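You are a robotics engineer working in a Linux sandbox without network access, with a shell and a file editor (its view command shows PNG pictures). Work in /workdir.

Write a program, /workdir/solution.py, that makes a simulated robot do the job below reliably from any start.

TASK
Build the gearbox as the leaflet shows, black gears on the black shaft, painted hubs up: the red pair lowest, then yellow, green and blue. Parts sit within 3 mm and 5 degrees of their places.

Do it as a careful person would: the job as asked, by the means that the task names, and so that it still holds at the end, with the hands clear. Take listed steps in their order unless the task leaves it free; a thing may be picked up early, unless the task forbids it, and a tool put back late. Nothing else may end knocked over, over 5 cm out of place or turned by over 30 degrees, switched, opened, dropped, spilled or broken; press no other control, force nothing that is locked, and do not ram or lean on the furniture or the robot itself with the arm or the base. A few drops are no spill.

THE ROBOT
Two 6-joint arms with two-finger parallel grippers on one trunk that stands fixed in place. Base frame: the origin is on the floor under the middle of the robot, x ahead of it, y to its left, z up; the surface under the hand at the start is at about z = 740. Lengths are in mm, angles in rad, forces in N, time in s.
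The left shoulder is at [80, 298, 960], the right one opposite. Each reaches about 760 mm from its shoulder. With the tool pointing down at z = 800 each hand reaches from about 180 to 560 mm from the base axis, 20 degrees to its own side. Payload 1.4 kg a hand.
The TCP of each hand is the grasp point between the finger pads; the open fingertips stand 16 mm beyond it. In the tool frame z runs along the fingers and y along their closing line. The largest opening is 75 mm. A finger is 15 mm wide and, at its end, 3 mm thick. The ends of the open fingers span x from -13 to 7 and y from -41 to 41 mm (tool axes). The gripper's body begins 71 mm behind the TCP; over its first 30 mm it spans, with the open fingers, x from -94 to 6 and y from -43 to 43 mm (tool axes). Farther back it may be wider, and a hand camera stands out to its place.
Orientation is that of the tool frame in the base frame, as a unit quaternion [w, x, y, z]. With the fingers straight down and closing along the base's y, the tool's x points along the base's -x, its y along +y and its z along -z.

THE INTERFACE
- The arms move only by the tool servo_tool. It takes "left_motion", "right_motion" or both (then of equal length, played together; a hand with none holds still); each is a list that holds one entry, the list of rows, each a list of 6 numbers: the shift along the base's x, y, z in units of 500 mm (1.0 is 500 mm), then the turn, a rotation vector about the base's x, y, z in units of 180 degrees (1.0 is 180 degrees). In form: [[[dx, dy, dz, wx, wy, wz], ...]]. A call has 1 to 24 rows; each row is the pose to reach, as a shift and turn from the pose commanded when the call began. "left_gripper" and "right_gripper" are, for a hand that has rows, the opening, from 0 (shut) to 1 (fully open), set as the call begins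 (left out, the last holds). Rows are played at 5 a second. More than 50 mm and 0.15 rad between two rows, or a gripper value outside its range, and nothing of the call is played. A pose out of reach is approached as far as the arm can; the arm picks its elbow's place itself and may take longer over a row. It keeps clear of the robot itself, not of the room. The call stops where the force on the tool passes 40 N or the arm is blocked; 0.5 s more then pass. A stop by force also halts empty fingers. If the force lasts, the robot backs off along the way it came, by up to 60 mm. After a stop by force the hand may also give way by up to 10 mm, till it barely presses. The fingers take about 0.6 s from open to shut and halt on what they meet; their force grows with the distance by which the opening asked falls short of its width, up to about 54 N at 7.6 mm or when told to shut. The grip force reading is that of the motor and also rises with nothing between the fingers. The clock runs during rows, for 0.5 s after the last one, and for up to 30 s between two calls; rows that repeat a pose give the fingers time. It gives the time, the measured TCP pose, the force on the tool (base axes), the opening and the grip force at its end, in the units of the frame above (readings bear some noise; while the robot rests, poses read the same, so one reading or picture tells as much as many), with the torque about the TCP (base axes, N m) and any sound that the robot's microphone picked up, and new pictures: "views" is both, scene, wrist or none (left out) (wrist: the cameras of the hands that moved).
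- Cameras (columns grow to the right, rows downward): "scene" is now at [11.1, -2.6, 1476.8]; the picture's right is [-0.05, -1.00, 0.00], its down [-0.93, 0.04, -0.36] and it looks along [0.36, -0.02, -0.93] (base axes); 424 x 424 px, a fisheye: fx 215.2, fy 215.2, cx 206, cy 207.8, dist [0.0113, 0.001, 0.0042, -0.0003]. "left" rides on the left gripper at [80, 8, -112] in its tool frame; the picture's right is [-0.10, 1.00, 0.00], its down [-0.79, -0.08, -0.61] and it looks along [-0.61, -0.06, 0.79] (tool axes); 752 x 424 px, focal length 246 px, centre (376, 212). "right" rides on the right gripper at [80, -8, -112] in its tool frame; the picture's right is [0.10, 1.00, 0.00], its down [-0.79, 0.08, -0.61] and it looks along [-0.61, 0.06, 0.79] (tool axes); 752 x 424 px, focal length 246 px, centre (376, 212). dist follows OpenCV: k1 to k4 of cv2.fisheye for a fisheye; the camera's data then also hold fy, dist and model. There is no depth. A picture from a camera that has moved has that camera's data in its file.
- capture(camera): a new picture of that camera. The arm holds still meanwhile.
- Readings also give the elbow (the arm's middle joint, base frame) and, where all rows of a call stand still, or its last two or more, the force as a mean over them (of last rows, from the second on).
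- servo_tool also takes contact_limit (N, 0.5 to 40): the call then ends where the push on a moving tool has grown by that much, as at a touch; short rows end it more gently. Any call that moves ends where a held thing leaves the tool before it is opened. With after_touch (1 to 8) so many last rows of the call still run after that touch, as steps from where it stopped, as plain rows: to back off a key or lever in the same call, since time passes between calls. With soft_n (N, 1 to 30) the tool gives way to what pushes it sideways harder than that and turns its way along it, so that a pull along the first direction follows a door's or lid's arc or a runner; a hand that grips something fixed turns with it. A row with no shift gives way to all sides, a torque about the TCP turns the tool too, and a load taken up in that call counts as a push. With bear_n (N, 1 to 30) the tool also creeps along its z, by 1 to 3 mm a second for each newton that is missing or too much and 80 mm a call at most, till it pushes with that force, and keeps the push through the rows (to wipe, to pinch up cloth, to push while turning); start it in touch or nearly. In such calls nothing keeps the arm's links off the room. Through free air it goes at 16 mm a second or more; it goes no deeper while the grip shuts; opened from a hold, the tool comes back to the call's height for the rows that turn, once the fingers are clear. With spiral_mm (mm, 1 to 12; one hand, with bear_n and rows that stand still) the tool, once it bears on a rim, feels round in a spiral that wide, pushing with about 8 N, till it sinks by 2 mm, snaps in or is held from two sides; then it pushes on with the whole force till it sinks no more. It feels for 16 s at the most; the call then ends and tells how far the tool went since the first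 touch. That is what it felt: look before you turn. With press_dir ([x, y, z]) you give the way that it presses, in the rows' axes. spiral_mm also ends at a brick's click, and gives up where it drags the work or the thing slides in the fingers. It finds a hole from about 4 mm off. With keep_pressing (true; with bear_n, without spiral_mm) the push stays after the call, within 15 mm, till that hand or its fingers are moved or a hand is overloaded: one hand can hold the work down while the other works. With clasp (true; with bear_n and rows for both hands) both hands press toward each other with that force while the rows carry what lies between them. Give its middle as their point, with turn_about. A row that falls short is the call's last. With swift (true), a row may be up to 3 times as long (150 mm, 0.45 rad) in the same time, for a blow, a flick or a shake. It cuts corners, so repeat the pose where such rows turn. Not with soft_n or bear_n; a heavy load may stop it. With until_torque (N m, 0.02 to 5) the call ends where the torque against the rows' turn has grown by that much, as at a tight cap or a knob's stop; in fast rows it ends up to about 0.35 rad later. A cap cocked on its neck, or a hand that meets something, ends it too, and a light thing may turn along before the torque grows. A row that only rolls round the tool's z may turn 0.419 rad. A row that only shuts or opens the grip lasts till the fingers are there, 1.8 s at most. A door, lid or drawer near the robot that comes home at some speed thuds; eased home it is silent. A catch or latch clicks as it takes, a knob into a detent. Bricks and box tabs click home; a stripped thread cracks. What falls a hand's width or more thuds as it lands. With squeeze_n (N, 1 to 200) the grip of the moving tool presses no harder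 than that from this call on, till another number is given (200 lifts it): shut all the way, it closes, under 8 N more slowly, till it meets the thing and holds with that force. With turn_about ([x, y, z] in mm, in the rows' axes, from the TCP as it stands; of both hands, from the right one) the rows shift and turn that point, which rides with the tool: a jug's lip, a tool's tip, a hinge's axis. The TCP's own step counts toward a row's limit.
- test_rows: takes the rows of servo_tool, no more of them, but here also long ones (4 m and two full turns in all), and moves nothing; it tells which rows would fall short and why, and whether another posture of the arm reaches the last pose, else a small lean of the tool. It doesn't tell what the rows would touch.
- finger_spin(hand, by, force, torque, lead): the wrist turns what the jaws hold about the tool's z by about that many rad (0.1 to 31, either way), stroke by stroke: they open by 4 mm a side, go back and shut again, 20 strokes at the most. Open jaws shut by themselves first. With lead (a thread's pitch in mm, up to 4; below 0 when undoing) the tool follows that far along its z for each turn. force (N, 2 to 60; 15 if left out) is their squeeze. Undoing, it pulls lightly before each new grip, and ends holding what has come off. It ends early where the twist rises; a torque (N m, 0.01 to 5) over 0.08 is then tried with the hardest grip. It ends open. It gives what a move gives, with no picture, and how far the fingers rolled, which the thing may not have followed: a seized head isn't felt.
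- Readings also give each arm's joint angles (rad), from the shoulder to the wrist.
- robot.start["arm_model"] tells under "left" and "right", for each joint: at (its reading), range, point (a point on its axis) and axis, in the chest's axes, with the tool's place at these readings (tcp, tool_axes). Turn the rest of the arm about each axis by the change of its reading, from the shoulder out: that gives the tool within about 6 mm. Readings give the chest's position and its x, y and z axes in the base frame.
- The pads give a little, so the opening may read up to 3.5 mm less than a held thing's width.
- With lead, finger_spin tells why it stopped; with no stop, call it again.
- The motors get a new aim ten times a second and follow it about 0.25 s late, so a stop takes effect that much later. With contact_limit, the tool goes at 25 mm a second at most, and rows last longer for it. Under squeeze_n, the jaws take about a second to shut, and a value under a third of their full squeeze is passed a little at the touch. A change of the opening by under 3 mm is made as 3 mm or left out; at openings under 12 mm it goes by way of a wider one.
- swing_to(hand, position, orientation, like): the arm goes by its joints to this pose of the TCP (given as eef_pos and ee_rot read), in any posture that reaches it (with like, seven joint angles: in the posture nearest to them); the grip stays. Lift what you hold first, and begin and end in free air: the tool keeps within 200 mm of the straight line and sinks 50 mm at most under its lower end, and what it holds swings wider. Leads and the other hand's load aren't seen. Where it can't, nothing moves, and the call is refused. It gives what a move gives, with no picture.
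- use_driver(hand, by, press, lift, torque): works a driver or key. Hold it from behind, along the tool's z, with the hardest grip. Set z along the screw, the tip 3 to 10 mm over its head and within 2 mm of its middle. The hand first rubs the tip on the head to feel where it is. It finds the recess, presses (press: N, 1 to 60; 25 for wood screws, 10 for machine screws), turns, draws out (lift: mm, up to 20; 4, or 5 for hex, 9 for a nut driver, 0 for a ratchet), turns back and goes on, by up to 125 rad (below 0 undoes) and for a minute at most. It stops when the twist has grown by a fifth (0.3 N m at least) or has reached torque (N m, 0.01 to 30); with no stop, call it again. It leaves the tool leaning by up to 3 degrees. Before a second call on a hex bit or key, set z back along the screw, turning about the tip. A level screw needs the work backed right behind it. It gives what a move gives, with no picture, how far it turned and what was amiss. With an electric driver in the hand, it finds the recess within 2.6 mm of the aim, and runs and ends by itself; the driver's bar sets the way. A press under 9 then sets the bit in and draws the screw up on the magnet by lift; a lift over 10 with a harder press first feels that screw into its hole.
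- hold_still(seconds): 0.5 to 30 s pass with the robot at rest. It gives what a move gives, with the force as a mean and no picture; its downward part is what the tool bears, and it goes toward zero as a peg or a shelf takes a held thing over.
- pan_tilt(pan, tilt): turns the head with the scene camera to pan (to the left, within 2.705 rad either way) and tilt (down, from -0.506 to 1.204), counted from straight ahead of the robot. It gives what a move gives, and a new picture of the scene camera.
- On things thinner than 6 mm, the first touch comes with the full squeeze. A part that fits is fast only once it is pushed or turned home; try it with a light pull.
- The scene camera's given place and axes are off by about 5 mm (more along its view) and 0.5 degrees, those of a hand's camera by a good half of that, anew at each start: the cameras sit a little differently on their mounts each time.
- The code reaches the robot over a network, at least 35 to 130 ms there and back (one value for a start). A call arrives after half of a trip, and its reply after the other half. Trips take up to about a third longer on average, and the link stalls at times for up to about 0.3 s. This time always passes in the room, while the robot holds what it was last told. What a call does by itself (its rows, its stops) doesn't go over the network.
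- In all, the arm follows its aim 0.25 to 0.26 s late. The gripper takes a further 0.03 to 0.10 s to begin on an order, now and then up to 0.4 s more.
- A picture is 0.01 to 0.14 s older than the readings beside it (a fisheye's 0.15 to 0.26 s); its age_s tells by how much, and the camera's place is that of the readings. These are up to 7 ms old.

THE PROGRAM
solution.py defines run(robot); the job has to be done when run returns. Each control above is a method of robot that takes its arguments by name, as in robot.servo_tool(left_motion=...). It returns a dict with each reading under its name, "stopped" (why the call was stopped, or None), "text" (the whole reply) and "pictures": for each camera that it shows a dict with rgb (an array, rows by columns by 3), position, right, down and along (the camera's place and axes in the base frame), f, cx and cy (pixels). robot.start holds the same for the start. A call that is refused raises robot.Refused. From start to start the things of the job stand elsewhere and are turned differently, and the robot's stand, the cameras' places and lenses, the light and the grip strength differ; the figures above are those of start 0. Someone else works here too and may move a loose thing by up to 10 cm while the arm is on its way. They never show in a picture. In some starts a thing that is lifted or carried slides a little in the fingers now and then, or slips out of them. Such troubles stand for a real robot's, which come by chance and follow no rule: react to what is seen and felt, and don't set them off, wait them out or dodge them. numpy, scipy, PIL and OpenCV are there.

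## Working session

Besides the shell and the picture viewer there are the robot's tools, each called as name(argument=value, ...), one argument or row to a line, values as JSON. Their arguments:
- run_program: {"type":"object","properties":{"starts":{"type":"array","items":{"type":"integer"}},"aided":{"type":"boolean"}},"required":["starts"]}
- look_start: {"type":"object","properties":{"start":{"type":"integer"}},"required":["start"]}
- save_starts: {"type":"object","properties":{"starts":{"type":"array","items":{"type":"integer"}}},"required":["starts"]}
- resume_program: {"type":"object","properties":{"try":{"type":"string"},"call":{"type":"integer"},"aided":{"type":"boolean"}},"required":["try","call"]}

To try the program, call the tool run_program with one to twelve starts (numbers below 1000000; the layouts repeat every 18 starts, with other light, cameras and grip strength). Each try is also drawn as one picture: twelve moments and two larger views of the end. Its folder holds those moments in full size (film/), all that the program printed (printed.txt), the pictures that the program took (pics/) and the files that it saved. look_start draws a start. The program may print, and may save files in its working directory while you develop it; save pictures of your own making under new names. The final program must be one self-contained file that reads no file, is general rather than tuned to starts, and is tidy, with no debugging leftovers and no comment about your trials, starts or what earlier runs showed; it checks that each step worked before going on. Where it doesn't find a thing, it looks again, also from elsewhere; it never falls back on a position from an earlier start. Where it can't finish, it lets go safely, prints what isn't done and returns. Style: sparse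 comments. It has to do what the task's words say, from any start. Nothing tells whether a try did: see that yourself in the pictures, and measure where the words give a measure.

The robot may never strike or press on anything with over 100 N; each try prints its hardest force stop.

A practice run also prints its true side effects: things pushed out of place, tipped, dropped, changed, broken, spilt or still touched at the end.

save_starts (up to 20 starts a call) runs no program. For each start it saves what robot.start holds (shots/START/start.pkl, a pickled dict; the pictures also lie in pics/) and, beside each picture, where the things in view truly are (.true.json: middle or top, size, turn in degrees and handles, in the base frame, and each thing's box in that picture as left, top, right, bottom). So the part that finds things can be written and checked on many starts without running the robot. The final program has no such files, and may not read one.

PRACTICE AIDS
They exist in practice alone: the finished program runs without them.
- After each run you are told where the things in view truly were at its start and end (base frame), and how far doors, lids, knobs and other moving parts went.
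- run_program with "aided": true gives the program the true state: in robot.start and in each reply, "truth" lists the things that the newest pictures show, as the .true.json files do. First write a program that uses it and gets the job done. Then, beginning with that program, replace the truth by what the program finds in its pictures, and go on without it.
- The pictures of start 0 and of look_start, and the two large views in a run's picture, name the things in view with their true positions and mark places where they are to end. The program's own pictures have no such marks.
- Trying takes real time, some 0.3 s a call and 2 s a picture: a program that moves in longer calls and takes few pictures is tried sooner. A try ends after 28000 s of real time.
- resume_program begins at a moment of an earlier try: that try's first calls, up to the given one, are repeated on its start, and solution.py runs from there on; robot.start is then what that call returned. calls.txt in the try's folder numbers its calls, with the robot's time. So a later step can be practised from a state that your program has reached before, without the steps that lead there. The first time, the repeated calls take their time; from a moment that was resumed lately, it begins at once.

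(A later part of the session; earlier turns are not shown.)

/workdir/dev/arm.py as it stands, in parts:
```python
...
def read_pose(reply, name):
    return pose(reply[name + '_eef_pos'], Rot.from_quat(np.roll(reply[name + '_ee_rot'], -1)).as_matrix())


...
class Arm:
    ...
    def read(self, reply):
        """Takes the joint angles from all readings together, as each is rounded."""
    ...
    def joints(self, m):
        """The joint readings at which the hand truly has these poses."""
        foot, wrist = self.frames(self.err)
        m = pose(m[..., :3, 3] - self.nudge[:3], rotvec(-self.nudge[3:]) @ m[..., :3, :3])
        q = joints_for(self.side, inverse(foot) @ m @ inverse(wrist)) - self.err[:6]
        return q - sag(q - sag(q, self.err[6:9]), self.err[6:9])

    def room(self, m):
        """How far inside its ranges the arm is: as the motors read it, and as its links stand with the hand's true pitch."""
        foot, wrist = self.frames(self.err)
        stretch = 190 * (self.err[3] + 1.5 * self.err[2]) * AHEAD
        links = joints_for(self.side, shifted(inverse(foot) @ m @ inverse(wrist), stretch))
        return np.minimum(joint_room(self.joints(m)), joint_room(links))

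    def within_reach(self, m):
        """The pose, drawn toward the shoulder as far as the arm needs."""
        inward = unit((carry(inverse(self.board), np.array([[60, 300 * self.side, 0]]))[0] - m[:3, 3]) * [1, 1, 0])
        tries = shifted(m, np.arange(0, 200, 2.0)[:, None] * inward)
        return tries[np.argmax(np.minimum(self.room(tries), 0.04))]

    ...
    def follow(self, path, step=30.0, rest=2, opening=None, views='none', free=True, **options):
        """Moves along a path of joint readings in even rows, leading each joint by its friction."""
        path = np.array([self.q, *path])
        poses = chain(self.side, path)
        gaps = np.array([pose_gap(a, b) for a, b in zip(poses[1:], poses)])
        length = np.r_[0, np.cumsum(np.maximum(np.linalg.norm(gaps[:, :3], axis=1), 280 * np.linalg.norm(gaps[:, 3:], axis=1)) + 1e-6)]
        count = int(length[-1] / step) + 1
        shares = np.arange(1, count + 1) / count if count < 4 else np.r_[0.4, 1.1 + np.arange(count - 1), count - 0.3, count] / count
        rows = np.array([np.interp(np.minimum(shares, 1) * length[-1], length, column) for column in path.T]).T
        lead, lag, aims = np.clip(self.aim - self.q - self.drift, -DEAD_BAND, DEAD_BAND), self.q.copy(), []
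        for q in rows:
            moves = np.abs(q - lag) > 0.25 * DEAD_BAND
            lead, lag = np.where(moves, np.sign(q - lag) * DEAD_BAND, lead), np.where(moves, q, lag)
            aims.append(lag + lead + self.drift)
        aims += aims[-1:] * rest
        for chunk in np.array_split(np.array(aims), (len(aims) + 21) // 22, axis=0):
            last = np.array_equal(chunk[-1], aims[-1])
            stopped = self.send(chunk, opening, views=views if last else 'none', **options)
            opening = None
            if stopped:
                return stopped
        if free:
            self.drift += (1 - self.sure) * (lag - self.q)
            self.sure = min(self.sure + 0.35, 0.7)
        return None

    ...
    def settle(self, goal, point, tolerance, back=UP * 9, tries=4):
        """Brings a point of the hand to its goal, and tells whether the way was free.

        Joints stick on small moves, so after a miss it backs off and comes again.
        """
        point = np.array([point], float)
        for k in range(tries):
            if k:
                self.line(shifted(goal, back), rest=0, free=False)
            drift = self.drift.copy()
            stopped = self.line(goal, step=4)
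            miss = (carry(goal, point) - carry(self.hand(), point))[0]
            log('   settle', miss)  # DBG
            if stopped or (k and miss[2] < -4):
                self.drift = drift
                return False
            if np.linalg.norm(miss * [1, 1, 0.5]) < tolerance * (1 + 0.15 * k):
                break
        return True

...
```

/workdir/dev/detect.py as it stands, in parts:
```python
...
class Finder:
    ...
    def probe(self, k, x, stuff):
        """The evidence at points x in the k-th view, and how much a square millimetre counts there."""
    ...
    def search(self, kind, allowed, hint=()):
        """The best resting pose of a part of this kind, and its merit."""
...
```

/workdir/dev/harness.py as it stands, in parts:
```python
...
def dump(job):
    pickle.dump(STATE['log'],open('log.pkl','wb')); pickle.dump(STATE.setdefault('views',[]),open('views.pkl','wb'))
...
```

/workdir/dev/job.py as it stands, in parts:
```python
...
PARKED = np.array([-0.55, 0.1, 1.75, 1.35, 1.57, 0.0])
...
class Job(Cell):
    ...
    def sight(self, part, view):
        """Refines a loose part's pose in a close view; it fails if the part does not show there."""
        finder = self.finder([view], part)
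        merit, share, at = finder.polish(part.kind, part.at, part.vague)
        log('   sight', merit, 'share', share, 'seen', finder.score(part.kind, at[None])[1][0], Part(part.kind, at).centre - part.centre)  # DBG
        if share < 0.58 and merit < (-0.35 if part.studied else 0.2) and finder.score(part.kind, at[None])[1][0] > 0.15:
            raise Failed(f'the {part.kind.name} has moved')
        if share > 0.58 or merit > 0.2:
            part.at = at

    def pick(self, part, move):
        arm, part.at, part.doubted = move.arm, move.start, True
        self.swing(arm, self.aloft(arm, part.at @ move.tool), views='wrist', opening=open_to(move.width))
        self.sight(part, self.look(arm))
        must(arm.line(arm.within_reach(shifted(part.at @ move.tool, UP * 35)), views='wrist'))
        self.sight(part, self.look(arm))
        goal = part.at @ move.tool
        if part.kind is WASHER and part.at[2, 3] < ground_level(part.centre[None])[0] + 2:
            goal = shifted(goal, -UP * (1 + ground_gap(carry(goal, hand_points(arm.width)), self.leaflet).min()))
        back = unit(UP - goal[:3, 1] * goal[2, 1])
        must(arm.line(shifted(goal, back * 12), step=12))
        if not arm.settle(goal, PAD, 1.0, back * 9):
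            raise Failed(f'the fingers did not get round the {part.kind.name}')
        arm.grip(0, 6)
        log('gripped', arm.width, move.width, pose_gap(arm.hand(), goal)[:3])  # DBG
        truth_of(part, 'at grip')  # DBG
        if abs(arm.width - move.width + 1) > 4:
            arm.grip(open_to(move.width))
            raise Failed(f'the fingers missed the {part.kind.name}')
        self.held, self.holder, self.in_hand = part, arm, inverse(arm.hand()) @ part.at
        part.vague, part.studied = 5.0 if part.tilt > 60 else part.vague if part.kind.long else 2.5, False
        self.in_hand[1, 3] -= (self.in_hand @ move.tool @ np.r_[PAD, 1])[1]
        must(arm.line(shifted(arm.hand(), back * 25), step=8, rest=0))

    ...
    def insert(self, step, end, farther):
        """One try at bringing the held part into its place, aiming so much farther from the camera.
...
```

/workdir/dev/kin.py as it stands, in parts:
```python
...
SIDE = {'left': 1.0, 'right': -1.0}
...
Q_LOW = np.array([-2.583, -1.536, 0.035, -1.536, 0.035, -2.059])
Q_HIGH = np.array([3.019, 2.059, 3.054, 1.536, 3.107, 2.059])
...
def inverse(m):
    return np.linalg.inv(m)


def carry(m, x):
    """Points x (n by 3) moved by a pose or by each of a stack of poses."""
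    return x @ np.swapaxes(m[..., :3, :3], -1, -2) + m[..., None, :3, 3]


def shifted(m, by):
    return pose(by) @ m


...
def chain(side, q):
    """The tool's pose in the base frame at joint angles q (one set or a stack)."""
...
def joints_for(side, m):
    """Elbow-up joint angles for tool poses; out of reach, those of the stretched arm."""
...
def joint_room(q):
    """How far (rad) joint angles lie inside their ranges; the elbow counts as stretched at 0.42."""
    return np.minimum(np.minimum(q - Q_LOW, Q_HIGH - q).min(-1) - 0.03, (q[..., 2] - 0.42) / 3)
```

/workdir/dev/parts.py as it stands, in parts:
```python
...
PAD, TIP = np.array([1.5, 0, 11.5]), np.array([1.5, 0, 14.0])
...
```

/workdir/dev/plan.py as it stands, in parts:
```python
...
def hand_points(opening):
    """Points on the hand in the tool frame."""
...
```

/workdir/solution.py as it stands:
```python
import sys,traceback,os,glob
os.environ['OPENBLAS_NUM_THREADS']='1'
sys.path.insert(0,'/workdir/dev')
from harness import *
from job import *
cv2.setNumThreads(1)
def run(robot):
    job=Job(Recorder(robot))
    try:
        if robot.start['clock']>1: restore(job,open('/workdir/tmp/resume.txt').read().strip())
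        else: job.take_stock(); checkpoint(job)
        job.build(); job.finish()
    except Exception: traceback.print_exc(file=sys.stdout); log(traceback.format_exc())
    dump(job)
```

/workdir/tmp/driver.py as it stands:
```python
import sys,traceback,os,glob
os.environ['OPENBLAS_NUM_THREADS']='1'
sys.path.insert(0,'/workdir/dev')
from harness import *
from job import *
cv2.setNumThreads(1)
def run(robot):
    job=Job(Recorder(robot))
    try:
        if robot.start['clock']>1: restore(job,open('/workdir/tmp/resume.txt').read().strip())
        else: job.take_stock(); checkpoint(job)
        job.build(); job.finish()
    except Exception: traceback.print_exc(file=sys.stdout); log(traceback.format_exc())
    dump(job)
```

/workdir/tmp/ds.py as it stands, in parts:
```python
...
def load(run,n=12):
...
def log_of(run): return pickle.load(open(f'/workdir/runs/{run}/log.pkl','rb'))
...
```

```bash
cd /workdir; cat dev/vision.py; cat tmp/fl.sh tmp/lg.sh tmp/pv.py tmp/ds.py
```

```text
import cv2
import numpy as np
from kin import *

# The board frame: origin on the board midway between the bearing seats, x away from the robot, z up.
TABLE = -14.0
BOARD = (-180.0, 150.0, 420.0)
BASE = (-66.0, 93.0, 102.0, 9.2)
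SEAT_Y, SEAT_FLOOR, SEAT_TOP = 21.0, 23.5, 30.0
PILLAR_Y, PILLAR_TOP = 74.0, 89.8
BOSS_X, BOSS_TOP = 49.8, 34.2
RIM_TOP = 33.4
RIM = [(-51.5, 0), (-51.5, 40), (-48, 54), (-36, 72), (-20, 82), (0, 86), (20, 82), (37, 70), (55, 47), (72, 24), (81, 8)]
HOLDER_X, HOLDER_Y, HOLDER_TOP, PEG_Y = 105.0, 150.0, 21.0, 225.0

LIGHT = np.array([1, 1, 1]) / 3
BLUE = np.array([-0.6, 0, 0.6])
RED = np.array([0.7, -0.7, 0])
YELLOW = np.array([0.35, 0.35, -0.7])
GREEN = np.array([-0.5, 1, -0.5])
ANY = np.zeros(3)


def across(axis):
    """Two unit vectors at right angles to the axis and to each other."""
    a = unit(np.cross([0, 1, 0] if abs(axis[1]) < 0.8 else [1, 0, 0], axis))
    return a, np.cross(axis, a)


def edges(x, tangent, outward, tint):
    """Edge samples: place, tangent, outward direction, and the colour that is stronger on the inner side."""
    return np.stack(np.broadcast_arrays(x, tangent, outward, tint), 1).astype(float)


def segment(a, b, outward, tint, n):
    a, b = np.array(a, float), np.array(b, float)
    return edges(a + (b - a) * np.linspace(0, 1, n)[:, None], unit(b - a), outward, tint)


def circle(centre, radius, tint, n=32, axis=UP):
    a, b = across(axis)
    t = np.arange(n)[:, None] * 2 * np.pi / n
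    out = a * np.cos(t) + b * np.sin(t)
    return edges(centre + radius * out, np.cross(axis, out), out, tint)


def flanks(foot, axis, radius, low, high, eye, tint, n):
    """The two outlines of a cylinder as seen from the eye."""
    to = eye - foot
    to = to - axis * (to @ axis)
    c = min(radius / np.linalg.norm(to), 0.9)
    outs = [unit(to) * c + s * np.cross(axis, unit(to)) * np.sqrt(1 - c * c) for s in (1, -1)]
    return np.concatenate([segment(foot + radius * o + low * axis, foot + radius * o + high * axis, o, tint, n) for o in outs])


def hidden(x, eye, solids):
    """Which points lie behind one of the cylinders (foot, axis, radius, height)."""
    out = np.zeros(len(x), bool)
    ray = eye - x
    length = np.linalg.norm(ray, axis=1)
    ray = ray / length[:, None]
    for foot, axis, radius, height in solids:
        d = x - foot
        dz, rz = d @ axis, ray @ axis + 1e-9
        a, b, c = 1 - rz * rz + 1e-9, np.sum(d * ray, 1) - dz * rz, np.sum(d * d, 1) - dz * dz - radius ** 2
        root = np.sqrt(np.maximum(b * b - a * c, 0))
        t0, t1 = -dz / rz, (height - dz) / rz
        near = np.maximum(np.maximum((-b - root) / a, np.minimum(t0, t1)), 1.0)
        out |= np.minimum(np.minimum((-b + root) / a, np.maximum(t0, t1)), length) > near + 0.3
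    return out


def finger_edges(width):
    lines = [([-7.0, -0.24, 13], [-37.6, 1.1, -22], [-1, -1, 0], 14), ([6.1, 2.6, 14], [6.5, 5.4, -3], [0, 1, 0], 8),
             ([6.5, 5.5, -8], [7.3, 16.7, -38], [0, 1, 0], 12)]
    one = np.concatenate([segment(a, b, out, -LIGHT, n) for a, b, out, n in lines])
    one[:, 0, 1] += width / 2
    other = one.copy()
    other[:, :3, 1] *= -1
    return np.concatenate([one, other])


# Slices of a finger along the tool's z: z, back edge, front edge, thickness.
FINGER = np.array([[15.5, -4, 6.3, 2.6], [-6, -23.5, 6.6, 5.5], [-38, -53, 7.3, 17], [-47, -68, 7.3, 22], [-55, -94, 7.3, 23],
                   [-71, -94, 7.3, 23]])


def hand_hulls(width):
    hulls = []
    for s in (1, -1):
        for a, b in zip(FINGER, FINGER[1:]):
            hulls.append([[x, s * (width / 2 + y), z] for z, back, front, thick in (a, b) for x in (back, front) for y in (0, thick)])
    hulls.append([[x, y, z] for x in (-94, 10) for y in (-48, 48) for z in (-57, -100)])
    return np.array(hulls, float)


def camera_pose(pic):
    return pose(pic['position'], Rot.from_matrix(np.array([pic['right'], pic['down'], pic['along']]).T).as_matrix())


class View:
    """A picture and the pose of its camera in the board frame."""

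    def __init__(self, pic, camera):
        self.img = pic['rgb'].astype(np.float32)
        self.f, self.mid, self.dist = pic['f'], np.array([pic['cx'], pic['cy']]) - 0.5, pic.get('dist')
        self.blind, self.maps = np.zeros(self.img.shape[:2], np.uint8), None
        self.place(camera)

    def place(self, camera):
        self.eye, self.axes = camera[:3, 3], camera[:3, :3]

    def project(self, x):
        p = (x - self.eye) @ self.axes
        if self.dist is None:
            return np.clip(p[..., :2] / np.maximum(p[..., 2:], 5) * self.f + self.mid, -9e3, 9e3)
        r = np.linalg.norm(p[..., :2], axis=-1, keepdims=True) + 1e-9
        t = np.arctan2(r, p[..., 2:])
        return p[..., :2] / r * t * np.polyval([*self.dist[::-1], 1], t * t) * self.f + self.mid

    def rays(self, uv):
        d = (uv - self.mid) / self.f
        return np.concatenate([d, np.ones_like(d[..., :1])], -1) @ self.axes.T

    def sample(self, img, uv):
        flat = np.asarray(uv, np.float32).reshape(-1, 2)
        n = len(flat)
        flat = np.concatenate([flat, np.zeros((1024 - n % 1024, 2), np.float32)]).reshape(-1, 1024, 2)
        got = cv2.remap(img, flat, None, cv2.INTER_LINEAR)
        return got.reshape(-1, *img.shape[2:])[:n].reshape(*np.shape(uv)[:-1], *img.shape[2:])

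    def inside(self, x, margin=3):
        uv = self.project(x)
        return np.all((uv > margin) & (uv < np.array(self.blind.shape[::-1]) - 1 - margin), -1)

    def shows(self, x):
        return self.inside(x) & (self.sample(self.blind, self.project(x)) == 0)

    def outline(self, hulls, grow=0):
        """The pixels that convex bodies, each given by its points, cover."""
        mask = np.zeros_like(self.blind)
        for hull in hulls:
            if len(hull) and ((hull - self.eye) @ self.axes[:, 2]).max() > 10:
                cv2.fillConvexPoly(mask, cv2.convexHull(np.rint(self.project(hull)).astype(np.int32)), 255)
        return cv2.dilate(mask, cv2.getStructuringElement(cv2.MORPH_ELLIPSE, (2 * grow + 1,) * 2))

    def normals(self, e):
        uv = self.project(e[:, 0])
        t = self.project(e[:, 0] + 0.1 * e[:, 1]) - uv
        t /= np.linalg.norm(t, axis=1, keepdims=True) + 1e-12
        n = t[:, ::-1] * [1, -1]
        return uv, t, n * np.sign(np.sum(n * (self.project(e[:, 0] + 0.1 * e[:, 2]) - uv), 1, keepdims=True))

    @staticmethod
    def contrast(step, tint):
        """How well colour steps (inner less outer side) agree with the edges' tints."""
        return np.where(tint.any(-1), np.sum(step * tint, -1), np.linalg.norm(step, axis=-1) / 1.7)

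    def profiles(self, e, s):
        """The colours at offsets s (pixels) across each edge sample."""
        uv, t, n = self.normals(e)
        line = uv[:, None] + s[:, None] * n[:, None]
        return sum(self.sample(self.img, line + k * t[:, None]) for k in (-1, 0, 1)) / 3, uv, n

    def strength(self, e):
        """Up to 1, how strong an edge the picture has at each sample."""
        profile = self.profiles(e, np.arange(-1.25, 1.3, 0.5))[0]
        inner, outer = profile[:, :-3], profile[:, 3:]
        return np.tanh(4 * self.contrast(inner - outer, e[:, None, 3]) / (np.minimum(inner, outer).mean(-1) + 25)).max(1)

    def match(self, e, reach):
        """For each sample the nearest fitting edge in the picture: found, pixel, normal."""
        s = np.arange(-reach - 1, reach + 1.01, 0.5)
        profile, uv, n = self.profiles(e, s)
        g = self.contrast(profile[:, :-2] - profile[:, 2:], e[:, None, 3])
        s, mid = s[2:-2], g[:, 1:-1]
        peak = (mid >= g[:, :-2]) & (mid >= g[:, 2:]) & (mid > 3.5)
        k = np.argmax(peak * np.sqrt(np.abs(mid)) * np.exp(-0.5 * (s / reach) ** 2), 1)
        i = np.arange(len(e))
        a, b, c = g[i, k], g[i, k + 1], g[i, k + 2]
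        found = peak[i, k]
        return found, uv + (found * (s[k] + 0.25 * (a - c) / np.minimum(a - 2 * b + c, -1e-6)))[:, None] * n, n


def fit_edges(state, x, prior, reaches):
    """Fits parameters x with prior information matrix `prior` about zero.

    state(x) sets the model up and gives (view, edge samples, usable) triples.
    Returns x, the pictures' information matrix and the share of samples that lie on an edge.
    """
    x = np.array(x, float)
    info, share = np.zeros((len(x), len(x))), 0.0
    for reach in reaches:
        found, total = [], 0
        for view, e, usable in state(x):
            usable = usable()
            ok, uv, n = view.match(e, reach)
            found.append((ok & usable, uv, n))
            total += usable.sum()

        def misfit(y):
            return np.concatenate([np.sum((view.project(e[:, 0]) - uv) * n, 1)[ok] for (view, e, _), (ok, uv, n) in zip(state(y), found)])

        r = misfit(x)
        if len(r) < 6:
            return x, np.zeros_like(info), 0.0
        jac = np.array([misfit(x + 1e-4 * d) - r for d in np.eye(len(x))]).T / 1e-4
        step = np.zeros(len(x))
        for scale in np.maximum(0.35, reach * np.array([0.6, 0.4, 0.3, 0.2, 0.2])):
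            w = 1 / (1 + ((r + jac @ step) / scale) ** 2) ** 2 / (2 * scale) ** 2
            info = jac.T @ (jac * w[:, None])
            step = -np.linalg.solve(info + prior, jac.T @ (w * r) + prior @ x)
        x += step
        share = np.sum(np.abs(r + jac @ step) < 0.7) / total
    state(x)
    return x, info, share


def rectangle_edges(x0, x1, y, low, high, eye, tint, trim, step):
    out = []
    for a, b, o in (([x0, -y], [x0, y], [-1, 0]), ([x1, -y], [x1, y], [1, 0]), ([x0, y], [x1, y], [0, 1]), ([x0, -y], [x1, -y], [0, -1])):
        d = unit(np.subtract(b, a)) * trim
        facing = (eye[:2] - a) @ o / (eye[2] - high) * (high - low)
        levels = [(low, tint), (high, LIGHT)] if facing > 3 else [(low if facing > 0 else high, tint)]
        for z, t in levels:
            out.append(segment([*(a + d), z], [*(b - d), z], [*o, 0], t, int(np.linalg.norm(np.subtract(b, a)) / step)))
    return np.concatenate(out)


def board_edges(eye):
    out = [rectangle_edges(*BOARD, TABLE, 0, eye, RED, 4, 7), rectangle_edges(*BASE[:3], 0, BASE[3], eye, BLUE, 9, 4),
           circle([BOSS_X, 0, BOSS_TOP], 12, LIGHT, 20), circle([BOSS_X, 0, BOSS_TOP], 3.9, -LIGHT, 10),
           segment([-53.55, -36, RIM_TOP], [-53.55, 36, RIM_TOP], [-1, 0, 0], LIGHT, 16),
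           segment([-49.2, -36, RIM_TOP], [-49.2, 36, RIM_TOP], [1, 0, 0], LIGHT, 16)]
    for s in (1, -1):
        seat = circle([0, s * SEAT_Y, SEAT_TOP + 0.2], 23.4, LIGHT, 40)
        out += [seat[s * seat[:, 0, 1] > 2], circle([0, s * PILLAR_Y, PILLAR_TOP], 10.95, LIGHT, 24),
                circle([0, s * PILLAR_Y, PILLAR_TOP], 3.9, -LIGHT, 12), circle([0, s * SEAT_Y, SEAT_TOP - 0.2], 17.8, -LIGHT, 30),
                circle([0, s * SEAT_Y, SEAT_FLOOR], 7.3, -LIGHT, 14),
                flanks(np.array([0, s * PILLAR_Y, 0]), UP, 11, 38, PILLAR_TOP - 3, eye, ANY, 12),
                circle([HOLDER_X, s * HOLDER_Y, HOLDER_TOP], 14.1, ANY, 12),
                flanks(np.array([HOLDER_X, s * HOLDER_Y, 0]), UP, 14, 3, HOLDER_TOP - 3, eye, -LIGHT, 5)]
        for x, y in ((-52, 50), (58.1, 47.8)):
            boss = circle([x, s * y, 32.8], 7.45, LIGHT, 14)
            out.append(boss[boss[:, 2] @ unit([x, s * y * 0.6, 0]) > 0.1])
    return np.concatenate(out)


def fixture_solids():
    """The housing, the holders and the pegs as upright cylinders."""
    rows = [(BOSS_X, 0, 11.6, BOSS_TOP - 0.4), (95, -310, 12, 20)]
    for s in (1, -1):
        rows += [(0, s * PILLAR_Y, 10.6, PILLAR_TOP - 0.4), (HOLDER_X, s * HOLDER_Y, 13.6, HOLDER_TOP - 0.4),
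                 (HOLDER_X, s * PEG_Y, 9, 10), (-127, s * PEG_Y, 9, 7), (-52, s * 50, 7, 32.4), (58, s * 48, 7, 32.4)]
    return [(np.array([x, y, 0.0]), UP, r, h) for x, y, r, h in rows]


def housing_hull():
    return np.array([[x * 1.03, s * y * 1.03, z] for x, y in RIM for s in (1, -1) for z in (BASE[3], RIM_TOP)])


def behind_housing(view, x):
    """Which points of the base plate and the board the housing's wall hides."""
    return (view.sample(view.outline([housing_hull()]), view.project(x)) > 0) & (x[:, 2] < BASE[3] + 1)


def swing_onto_board(view, e, span):
    """Turns the camera to the orientation within span at which most edge samples meet an edge."""
    uv, _, n = view.normals(e)
    soft = cv2.GaussianBlur(view.img, (0, 0), 2.0)
    gx, gy = (cv2.Sobel(soft, cv2.CV_32F, *d) / 8 for d in ((1, 0), (0, 1)))
    step = np.arange(-span, span + 1e-6, 0.012)
    rays, best = view.rays(uv) @ view.axes, (-1, None)
    for roll in step[::2]:
        turns = rotvec([[a, b, roll] for a in step for b in step])
        p = rays @ turns
        at = p[..., :2] / p[..., 2:] * view.f + view.mid
        drop = -(view.sample(gx, at) * n[:, :1] + view.sample(gy, at) * n[:, 1:])
        score = np.sum(np.tanh(view.contrast(drop, e[:, 3]) / 4) * (view.sample(view.blind, at) == 0), 1)
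        best = max(best, (score.max(), turns[score.argmax()]), key=lambda b: b[0])
    view.axes = view.axes @ best[1]


def locate_camera(view, cov, solids):
    """Corrects the camera's pose by the board's edges. Returns the correction, its information and the share matched."""
    eye, axes = view.eye, view.axes
    e = board_edges(eye)

    def usable():
        return view.shows(e[:, 0]) & ~hidden(e[:, 0], view.eye, solids) & ~behind_housing(view, e[:, 0])

    def state(x):
        view.eye, view.axes = eye + x[:3], rotvec(x[3:]) @ axes
        return [(view, e, usable)]

    best = (None, None, -1.0)
    for spread in (cov, cov + np.diag(np.r_[4, 4, 4, [0.02] * 3] ** 2)):
        state(np.zeros(6))
        blur = view.f * np.sqrt(np.trace(spread[3:, 3:]) + np.trace(spread[:3, :3]) / 200 ** 2)
        if blur > 12:
            swing_onto_board(view, e[usable() & e[:, 3].any(1)], min(blur / view.f, 0.132))
        reaches = [r for r in (10, 8, 6, 5, 4) if r < 2 * blur] + [3, 2, 1.5]
        found = fit_edges(state, np.r_[0, 0, 0, logrot(view.axes @ axes.T)], np.linalg.inv(spread), reaches)
        best = found if found[2] > best[2] + 0.06 else best
        if best[2] > 0.72:
            break
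    state(best[0])
    return best


def find_board(pic):
    """The board's pose in the base frame from a picture of the head camera, and the match's quality."""
    view = View(pic, camera_pose(pic))
    cell, z = 3.0, 754.0
    xs, ys = np.arange(100, 1000, cell), np.arange(-850, 850, cell)
    top = view.sample(view.img, view.project(np.stack(np.broadcast_arrays(xs[:, None], ys, z), -1)))
    red, green, blue = np.moveaxis(top / (top.sum(-1, keepdims=True) + 30), -1, 0)
    warm, cold = np.tanh((red - green) * 25), np.clip((blue - red) * 15, 0, 1)
    gx, gy = np.meshgrid(np.arange(-70, 71) * cell, np.arange(-160, 161) * cell, indexing='ij')
    best = (-1, None, 0)
    for turn in np.radians(np.arange(-20, 21, 2.0)):
        x, y = gx * np.cos(turn) + gy * np.sin(turn), gy * np.cos(turn) - gx * np.sin(turn)
        depth = np.minimum(np.minimum(x - BOARD[0], BOARD[1] - x), BOARD[2] - abs(y))
        inner = np.minimum(np.minimum(x - BASE[0], BASE[1] - x), BASE[2] - abs(y))
        border, plate = np.sign(depth) * (abs(depth) < 24), 1.0 * (inner > 0) * (np.hypot(x, y) > 90)
        score = sum(cv2.matchTemplate(np.float32(m), np.float32(k / abs(k).sum()), cv2.TM_CCORR) for m, k in ((warm, border), (cold, plate)))
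        i, j = np.unravel_index(score.argmax(), score.shape)
        best = max(best, (score[i, j], np.array([xs[i + 70], ys[j + 160], z]), turn), key=lambda b: b[0])
    return pose(best[1], about(UP, best[2])), best[0]
#!/bin/bash
for r in "$@"; do echo "== $r"; grep "FAILED\|STOPPED\|spiral\|Trace" runs/$r/dbg.txt | sed 's/ gear with the//; s/\[ /[/g; s/ \]/]/g' | cut -c1-100; done
#!/bin/bash
# lg.sh run from to
awk -F'[][]' -v a=$2 -v b=$3 '$2>=a && $2<=b' runs/$1/dbg.txt | grep -v "settle\|checkpoint" | sed 's/ gear with the//; s/\[ /[/g; s/ \]/]/g' | cut -c1-${4:-140}
# pv.py scale cols x0 x1 y0 y1 run:call ...   (upright crops)
import sys; sys.path.insert(0,'/workdir/tmp')
from ds import *
sc=float(sys.argv[1]);cols=int(sys.argv[2]);x0,x1,y0,y1=map(int,sys.argv[3:7]);ims=[]
for a in sys.argv[7:]:
    if ':' in a: run,a=a.split(':')
    f=picmap(run)[int(a)]
    im=cv2.imread(f)[::-1,::-1][y0:y1,x0:x1]; im=(255*(im/255)**.7).astype(np.uint8)
    ims.append(cv2.resize(im,None,fx=sc,fy=sc,interpolation=cv2.INTER_CUBIC if sc>1 else cv2.INTER_AREA))
while len(ims)%cols: ims.append(ims[0]*0)
cv2.imwrite('/workdir/tmp/a.png',np.vstack([np.hstack(ims[i:i+cols]) for i in range(0,len(ims),cols)]))
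import sys,os,pickle,glob; sys.path.insert(0,'/workdir/dev'); os.environ['OFFLINE']='1'
from harness import *
from job import *
import cv2
KINDS={s.kind.name:s.kind for s in leaflet_steps()}
def load(run,n=12):
    V=pickle.load(open(f'/workdir/runs/{run}/views.pkl','rb'))[:n]
    for v in V:
        v.img=v.img.astype(np.float32); v.maps=None
        if v.share<.7: locate_camera(v,doubt(1,.2),fixture_solids())
    L=pickle.load(open(f'/workdir/runs/{run}/log.pkl','rb'))[:18]; T={}
    for _,_,r in L:
        for t in r.get('truth') or []: T[(t['name'],tuple(np.round(np.array(t['centre'])/15)))]=t
    o=np.array([t['centre'] for t in T.values() if t['name']=='main shaft'][0])-[105,150,50]; out=[]
    for t in T.values():
        k=KINDS.get(NAMES.get(t['name'],t['name']))
        if k is None: continue
        c=np.array(t['centre'])-o; tilt=[v for kk,v in t.items() if 'tilt' in kk or 'tip' in kk]; tilt=tilt[0] if tilt else 0
        f=c.copy(); f[2]=t['foot_top_z'][0]-754
        p=Part(k,pose(f) if k is not PLATE else pose(f-[0,21,0],about(UP,np.pi/2))); p.ttilt=tilt; p.true=c+[0,0,.5]; out.append(p)
    return V,out
RUNS=sorted(os.path.basename(d) for d in glob.glob('/workdir/runs/016_*'))+['015_start0']
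def crop(v,x,half=45,size=150):
    uv=v.project(np.array([x],float))[0]; r=half*v.f/((x-v.eye)@v.axes[:,2]); s=size/2/r
    M=np.array([[-s,0,size/2+s*uv[0]],[0,-s,size/2+s*uv[1]]]); return cv2.warpAffine(v.img.astype(np.uint8),M,(size,size),flags=cv2.INTER_CUBIC)
def sheet(ims,cols,f='/workdir/tmp/a.png'):
    ims=list(ims)
    while len(ims)%cols: ims.append(ims[0]*0)
    cv2.imwrite(f,np.vstack([np.hstack(ims[i:i+cols]) for i in range(0,len(ims),cols)])[...,::-1])
def views_of(run): return pickle.load(open(f'/workdir/runs/{run}/views.pkl','rb'))
import functools
@functools.lru_cache(None)
def log_of(run): return pickle.load(open(f'/workdir/runs/{run}/log.pkl','rb'))
@functools.lru_cache(None)
def picmap(run):
    L=log_of(run); off=L[1][2].get('call',1)-1
    calls=[k+off for k,(n,kw,r) in enumerate(L) if kw.get('views')=='wrist']
    F=sorted((f for f in glob.glob(f'/workdir/runs/{run}/pics/*.png') if 'scene' not in f and '/000_' not in f),key=lambda f:int(os.path.basename(f).split('_')[0]))
    return dict(zip(calls[::-1],F[::-1])) if off else dict(zip(calls,F))
def full(run,v,call=None):
    v=copy.copy(v); v.img=cv2.imread(picmap(run)[call or v.call])[...,::-1].astype(np.float32); v.maps=None
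    v.blind=np.zeros(v.img.shape[:2],np.uint8); v.blind=v.outline(carry(v.hand,hand_hulls(v.width)),2); return v
def view_at(run,call): return full(run,[v for v in views_of(run) if v.call==call][-1])
def bright(im,g=.7): return (255*(np.clip(im,0,255)/255)**g).astype(np.uint8)
```

```bash
cd /workdir; cat > tmp/b1.py <<'E'
import sys; sys.path.insert(0,'/workdir/tmp')
from ds import *
import re
D=pickle.load(open('runs/022_start0/probe.pkl','rb'))
print(len(D),np.shape(D[0][0])); print(D[0][1][:400])
for P,t in D[:400:40]: print(np.array(P)[0][:3,3],np.array(P)[-1][:3,3],t[:200].replace('\n',' '))
E
python3 tmp/b1.py
```

```text
260 (12, 4, 4)
every row is in reach
[420.    57.45 937.34] [200.    57.45 937.34] every row is in reach
[420.   139.5  880.52] [200.   139.5  880.52] every row is in reach
[420.   -86.93 907.51] [200.   -86.93 907.51] every row is in reach
[420.    48.53 931.69] [200.    48.53 931.69] every row is in reach
[420.   202.49 831.66] [200.   202.49 831.66] left hand would fall short: row 12 (row 12: the arm would meet the robot's body; short by 17.0 mm and 0.0 rad; no clear posture reaches the last pose from here)
[420.   233.52 773.86] [300.   233.52 773.86] every row is in reach
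[420.   207.95 857.1 ] [200.   207.95 857.1 ] left hand would fall short: row 11, 12 (row 11: the arm would meet the robot's body; short by 20.0 mm and 0.0 rad; no clear posture reaches the last pose from here; it does with the tool turned by [-0
```

```bash
cd /workdir; cat > tmp/b1.py <<'E'
import sys; sys.path.insert(0,'/workdir/tmp')
from ds import *
import re
D=pickle.load(open('runs/022_start0/probe.pkl','rb'))
free=[];hit=[]
for P,t in D:
    P=np.array(P)
    m=re.search(r'row (\d+): the arm would meet',t); f=re.search(r'fall short: row (\d+)',t)
    if m:
        k=int(m.group(1))-1
        if k>0: hit.append(P[k]); free+=list(P[:k])
        else: hit.append(P[k])
    elif f: free+=list(P[:int(f.group(1))-1])
    else: free+=list(P)
free=np.array(free);hit=np.array(hit)
print(len(free),len(hit))
pickle.dump((free,hit),open('tmp/body.pkl','wb'))
np.set_printoptions(precision=0)
for h in hit[::4]:
    w=h[:3,3]-44*h[:3,0]-166.3*h[:3,2]; q=joints_for(1,h)
    x=carry(h,hand_points(75)); k=np.argmin(np.hypot(x[:,0],x[:,1]))
    print(h[:3,3],'w',w,'q',np.round(q*100),'near',x[k],int(np.hypot(*x[k,:2])),hand_points(75)[k])
E
python3 tmp/b1.py
```

```text
2786 124
[200. -40. 837.] w [ 215.    0. 1004.] q [109.  31. 209.  36. 123. -62.] near [143. -30. 904.] 145 [-33. -60. -55.]
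[ 220. -110.  811.] w [173. -67. 971.] q [127.  50. 199.   6. 171. -22.] near [134. -45. 991.] 141 [ -35.  -29. -205.]
[260. 130. 772.] w [178.  78. 914.] q [108.  37. 250.  10. 200. -75.] near [141.  56. 938.] 151 [ -68.  -18. -205.]
[200. -23. 802.] w [261.  -1. 961.] q [ 98.  52. 196.  50. 110. -31.] near [158.  -9. 862.] 157 [  7. -59. -46.]
[220.  93. 824.] w [169. 134. 984.] q [ 99. -14. 269.  19. 194. 145.] near [ 80.  44. 909.] 90 [ 100.  -12. -138.]
[200. 109. 866.] w [ 158.  145. 1029.] q [101. -39. 267.  32. 158. -38.] near [137.  38. 946.] 142 [-94. -60. -55.]
[240. -86. 802.] w [157. -49. 948.] q [130.  50. 214. -15. 198. -10.] near [112. -36. 961.] 117 [ -35.  -29. -205.]
[300. 161. 779.] w [243. 223. 929.] q [ 40.  15. 286. -58. 148.  48.] near [138. 170. 837.] 218 [ 100.  -24. -138.]
[ 240. -115.  786.] w [ 161. -130.  938.] q [134.  79. 160.  45. 198. -34.] near [130. -99. 960.] 163 [ -20.  -18. -205.]
[260.  91. 804.] w [228. 107. 972.] q [  86.   15.  243.   35.  139. -151.] near [150.  86. 863.] 173 [-94. -60. -55.]
[ 260. -117.  812.] w [ 197. -103.  971.] q [124.  72. 156.  77. 214. 201.] near [153. -93. 991.] 178 [ -35.   29. -205.]
[200. 138. 794.] w [222. 224. 942.] q [ 44.   1. 279.   9. 127. 110.] near [122. 104. 915.] 160 [ 100.  -24. -106.]
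[200. -15. 792.] w [214.  26. 959.] q [106.  39. 218.  42. 164. 163.] near [ 85. -36. 918.] 92 [ 100.   24. -138.]
[200. 122. 827.] w [223.  56. 984.] q [ 98.  35. 210.  95. 146. -97.] near [124.  47. 891.] 132 [-94. -60. -55.]
[220. 100. 827.] w [151. 139. 979.] q [106. -20. 277.  11. 207. 142.] near [ 73.  44. 896.] 84 [ 100.  -24. -138.]
[200. -14. 838.] w [179.  56. 994.] q [111.  10. 241.  18. 176. 151.] near [ 56.   2. 931.] 56 [ 100.   24. -138.]
[ 280. -102.  801.] w [ 222. -126.  961.] q [121.  81. 144.  67. 210.  58.] near [124. -69. 865.] 141 [ 100.  -24. -138.]
[220.  24. 803.] w [182. -14. 966.] q [120.  44. 206.  51. 186.  -2.] near [141. -15. 993.] 142 [ -35.  -29. -205.]
[260.  11. 836.] w [179.  29. 986.] q [ 116.   20.  232.   16.  175. -104.] near [137. -11. 910.] 137 [ -94.  -48. -100.]
[220.  94. 786.] w [228. 135. 953.] q [  78.   15.  255.   21.  113. -120.] near [136.  71. 875.] 153 [-94. -60. -55.]
[200. 140. 831.] w [248. 164. 994.] q [  63.    8.  239.   78.  104. -141.] near [138. 111. 935.] 176 [-94. -60. -55.]
[240.  70. 828.] w [177.   1. 973.] q [120.  41. 207.  69. 196. -52.] near [136.  -9. 998.] 136 [ -53.  -29. -205.]
[260. 152. 770.] w [213. 160. 935.] q [  74.   13.  272.   -6.  149. -113.] near [163.  98. 825.] 189 [-94. -60. -55.]
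[280. 115. 845.] w [176.  89. 979.] q [ 107.    6.  250.   29.  197. -129.] near [ 140.   68. 1005.] 155 [ -74.    0. -205.]
[240. 178. 798.] w [167. 131. 947.] q [101.   5. 271.  12. 199. -50.] near [136. 105. 974.] 171 [ -68.  -18. -205.]
[260. 227. 785.] w [174. 197. 931.] q [  73.   -4.  294.  -14.  181. -126.] near [145. 163. 846.] 217 [ -94.  -48. -100.]
[220.   9. 790.] w [182.  23. 957.] q [115.  32. 233.   7. 169. -22.] near [146.  18. 825.] 147 [  7. -60. -55.]
[220.  47. 787.] w [211.  98. 951.] q [ 93.  22. 247.  27. 168. 192.] near [120. -13. 914.] 120 [ 100.   24. -138.]
[220. 208. 857.] w [ 174.  276. 1008.] q [ 21. -79. 292.  37. 121.  -5.] near [162. 183. 909.] 244 [  7. -60. -55.]
[200.  51. 773.] w [212. 117. 931.] q [ 88.  25. 257.   8. 153. 164.] near [ 94.  29. 906.] 98 [ 100.   24. -138.]
[ 280. -100.  847.] w [ 177. -138.  980.] q [131.  79. 140.  81. 208. -84.] near [ 140. -115. 1003.] 181 [ -35.  -29. -205.]
```

```bash
cd /workdir; cat > tmp/b2.py <<'E'
import sys; sys.path.insert(0,'/workdir/tmp')
from ds import *
free,hit=pickle.load(open('tmp/body.pkl','rb'))
K=np.array([[-94,60,-55],[-94,-60,-55],[7,60,-55],[7,-60,-55],[100,0,-125]]); W=np.array([[-44,0,-166.3],[-44,0,-205]])
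def feat(h,c):
    x=carry(h,K); w=carry(h,W)
    a=(x[...,0]+c*np.maximum(np.abs(x[...,1])-150,0)).min(1); b=(w[...,0]+c*np.maximum(np.abs(w[...,1])-150,0)).min(1)-35
    return np.minimum(a,b)
for c in (0,.3,1):
    print(c,np.percentile(feat(hit,c),[50,75,90,95,98,100]),np.percentile(feat(free,c),[0,1,5,10,25]))
f=feat(hit,.3)
np.set_printoptions(precision=0)
for k in np.argsort(-f)[:12]:
    h=hit[k]; print(int(f[k]),h[:3,3],carry(h,W)[0],joints_for(1,h)*100)
E
python3 tmp/b2.py; grep -rh "robot's body" runs/0*/printed.txt runs/01[68]*/dbg.txt | head -5
```

```text
0 [135.06 149.93 159.99 162.26 166.21 171.1 ] [ 26.38  69.51 108.14 130.73 172.22]
0.3 [137.27 155.1  162.25 167.8  173.01 218.53] [ 26.38  72.64 110.78 133.28 175.89]
1 [141.83 159.9  173.08 193.87 223.72 266.84] [ 26.38  73.01 112.22 135.75 180.96]
218 [260. 219. 791.] [248. 303. 940.] [ -1.   4. 278.   1.  90. -61.]
182 [200. 214. 825.] [274. 186. 978.] [ 49.  22. 233.  89. 132. -83.]
173 [300. 211. 835.] [232. 271. 981.] [ 17. -29. 288. -20. 134.  24.]
172 [200. 198. 837.] [276. 165. 988.] [ 56.  22. 227.  92. 139. -42.]
172 [260. 137. 813.] [232. 210. 966.] [ 48. -11. 281. -20. 126.  -1.]
171 [280. 165. 821.] [262.  74. 966.] [ 84.  46. 205. 100. 227. 158.]
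167 [300. 237. 762.] [252. 197. 922.] [ 50.  22. 270. -17. 205.  47.]
167 [200. 123. 794.] [278. 145. 945.] [ 62.  33. 233.  55. 107. -44.]
166 [ 280. -139.  760.] [ 211. -100.  912.] [121.  78. 178.   6. 165. -99.]
164 [200. 118. 782.] [258. 220. 907.] [ 38.  34. 260.  24. 108. 132.]
163 [260. 152. 770.] [213. 160. 935.] [  74.   13.  272.   -6.  149. -113.]
162 [260. 226. 758.] [295. 145. 905.] [ 58.  54. 224.  59. 200.  53.]
```

```bash
cd /workdir; python3 - <<'E'
import re
def sub(f,a,b):
    s=open(f).read(); assert s.count(a)==1,(f,a,s.count(a)); open(f,'w').write(s.replace(a,b))
sub('dev/job.py',"""        if share < 0.58 and merit < (-0.35 if part.studied else 0.2) and""","""        if share < 0.5 and merit < (-0.35 if part.studied else 0.0) and""")
sub('dev/job.py',"arm.settle(goal, PAD, 1.0, back * 9)","arm.settle(goal, PAD, 1.3, back * 9)")
sub('dev/arm.py',"""        point = np.array([point], float)
        for k in range(tries):""","""        point, high = np.array([point], float), 0
        for k in range(tries):""")
sub('dev/arm.py',"""            if stopped or (k and miss[2] < -4):
""","""            high = high + 1 if miss[2] < -4 else 0
            if stopped or high > 2 or (high > 1 and miss[2] < -6):
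""")
sub('dev/arm.py',"aims.append(lag + lead + self.drift)","aims.append(np.clip(lag + lead + self.drift, Q_LOW + 0.01, Q_HIGH - 0.01))")
sub('dev/arm.py',"""        links = joints_for(self.side, shifted(inverse(foot) @ m @ inverse(wrist), stretch))
        return np.minimum(joint_room(self.joints(m)), joint_room(links))""","""        tool = inverse(foot) @ m @ inverse(wrist)
        return np.min([joint_room(self.joints(m)), joint_room(joints_for(self.side, shifted(tool, stretch))), trunk_room(tool)], 0)""")
sub('dev/arm.py','''"""How far inside its ranges the arm is: as the motors read it, and as its links stand with the hand's true pitch."""''','''"""How far the arm is from its limits: as the motors read it, as its links truly stand, and from the trunk."""''')
sub('dev/arm.py','''        """The pose, drawn toward the shoulder as far as the arm needs."""''','''        """The pose, moved toward or away from the shoulder as far as the arm needs."""''')
sub('dev/arm.py',"""        tries = shifted(m, np.arange(0, 200, 2.0)[:, None] * inward)""","""        tries = shifted(m, np.array(sorted(range(-40, 200, 2), key=abs))[:, None] * inward)""")
open('dev/kin.py','a').write('''

def trunk_room(m):
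    """How far the hand and the wrist stay ahead of the trunk, with 200 mm counted as 1 rad."""
    x = carry(m, np.array([[-94, 60, -55], [-94, -60, -55], [7, 60, -55], [7, -60, -55], [100, 0, -125], [-44, 0, -166], [-44, 0, -205.0]]))
    return (x[..., 0] + 0.3 * np.maximum(np.abs(x[..., 1]) - 150, 0) - [160, 160, 160, 160, 160, 195, 195]).min(-1) / 200
''')
E
cp tmp/driver.py solution.py; cat > tmp/t.py <<'E'
import sys; sys.path.insert(0,'/workdir/tmp')
from ds import *
print(trunk_room(chain(1,PARKED)),chain(1,PARKED)[:3,3])
# room over past commanded hand poses
for run in sorted(glob.glob('runs/018_*')):
    L=log_of(os.path.basename(run)); r=[]
    for n,kw,rep in L:
        for nm in SIDE:
            if nm+'_motion' in kw: r.append(trunk_room(read_pose(rep,nm)))
    r=np.array(r); print(run,len(r),(r<0).sum(),(r<.04).sum(),(r<.16).sum(),r.min())
E
python3 tmp/t.py
```

```text
0.47153919999384525 [265.06 425.57 975.52]
runs/018_start10 749 0 1 7 0.038087416397572724
runs/018_start19 476 0 0 0 0.21434495972379736
runs/018_start21 530 0 0 0 0.22081534094037267
runs/018_start23 606 0 0 13 0.12705489341279047
runs/018_start34 638 0 0 0 0.39556769377912926
runs/018_start7 444 0 0 0 0.3815450656757517
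```

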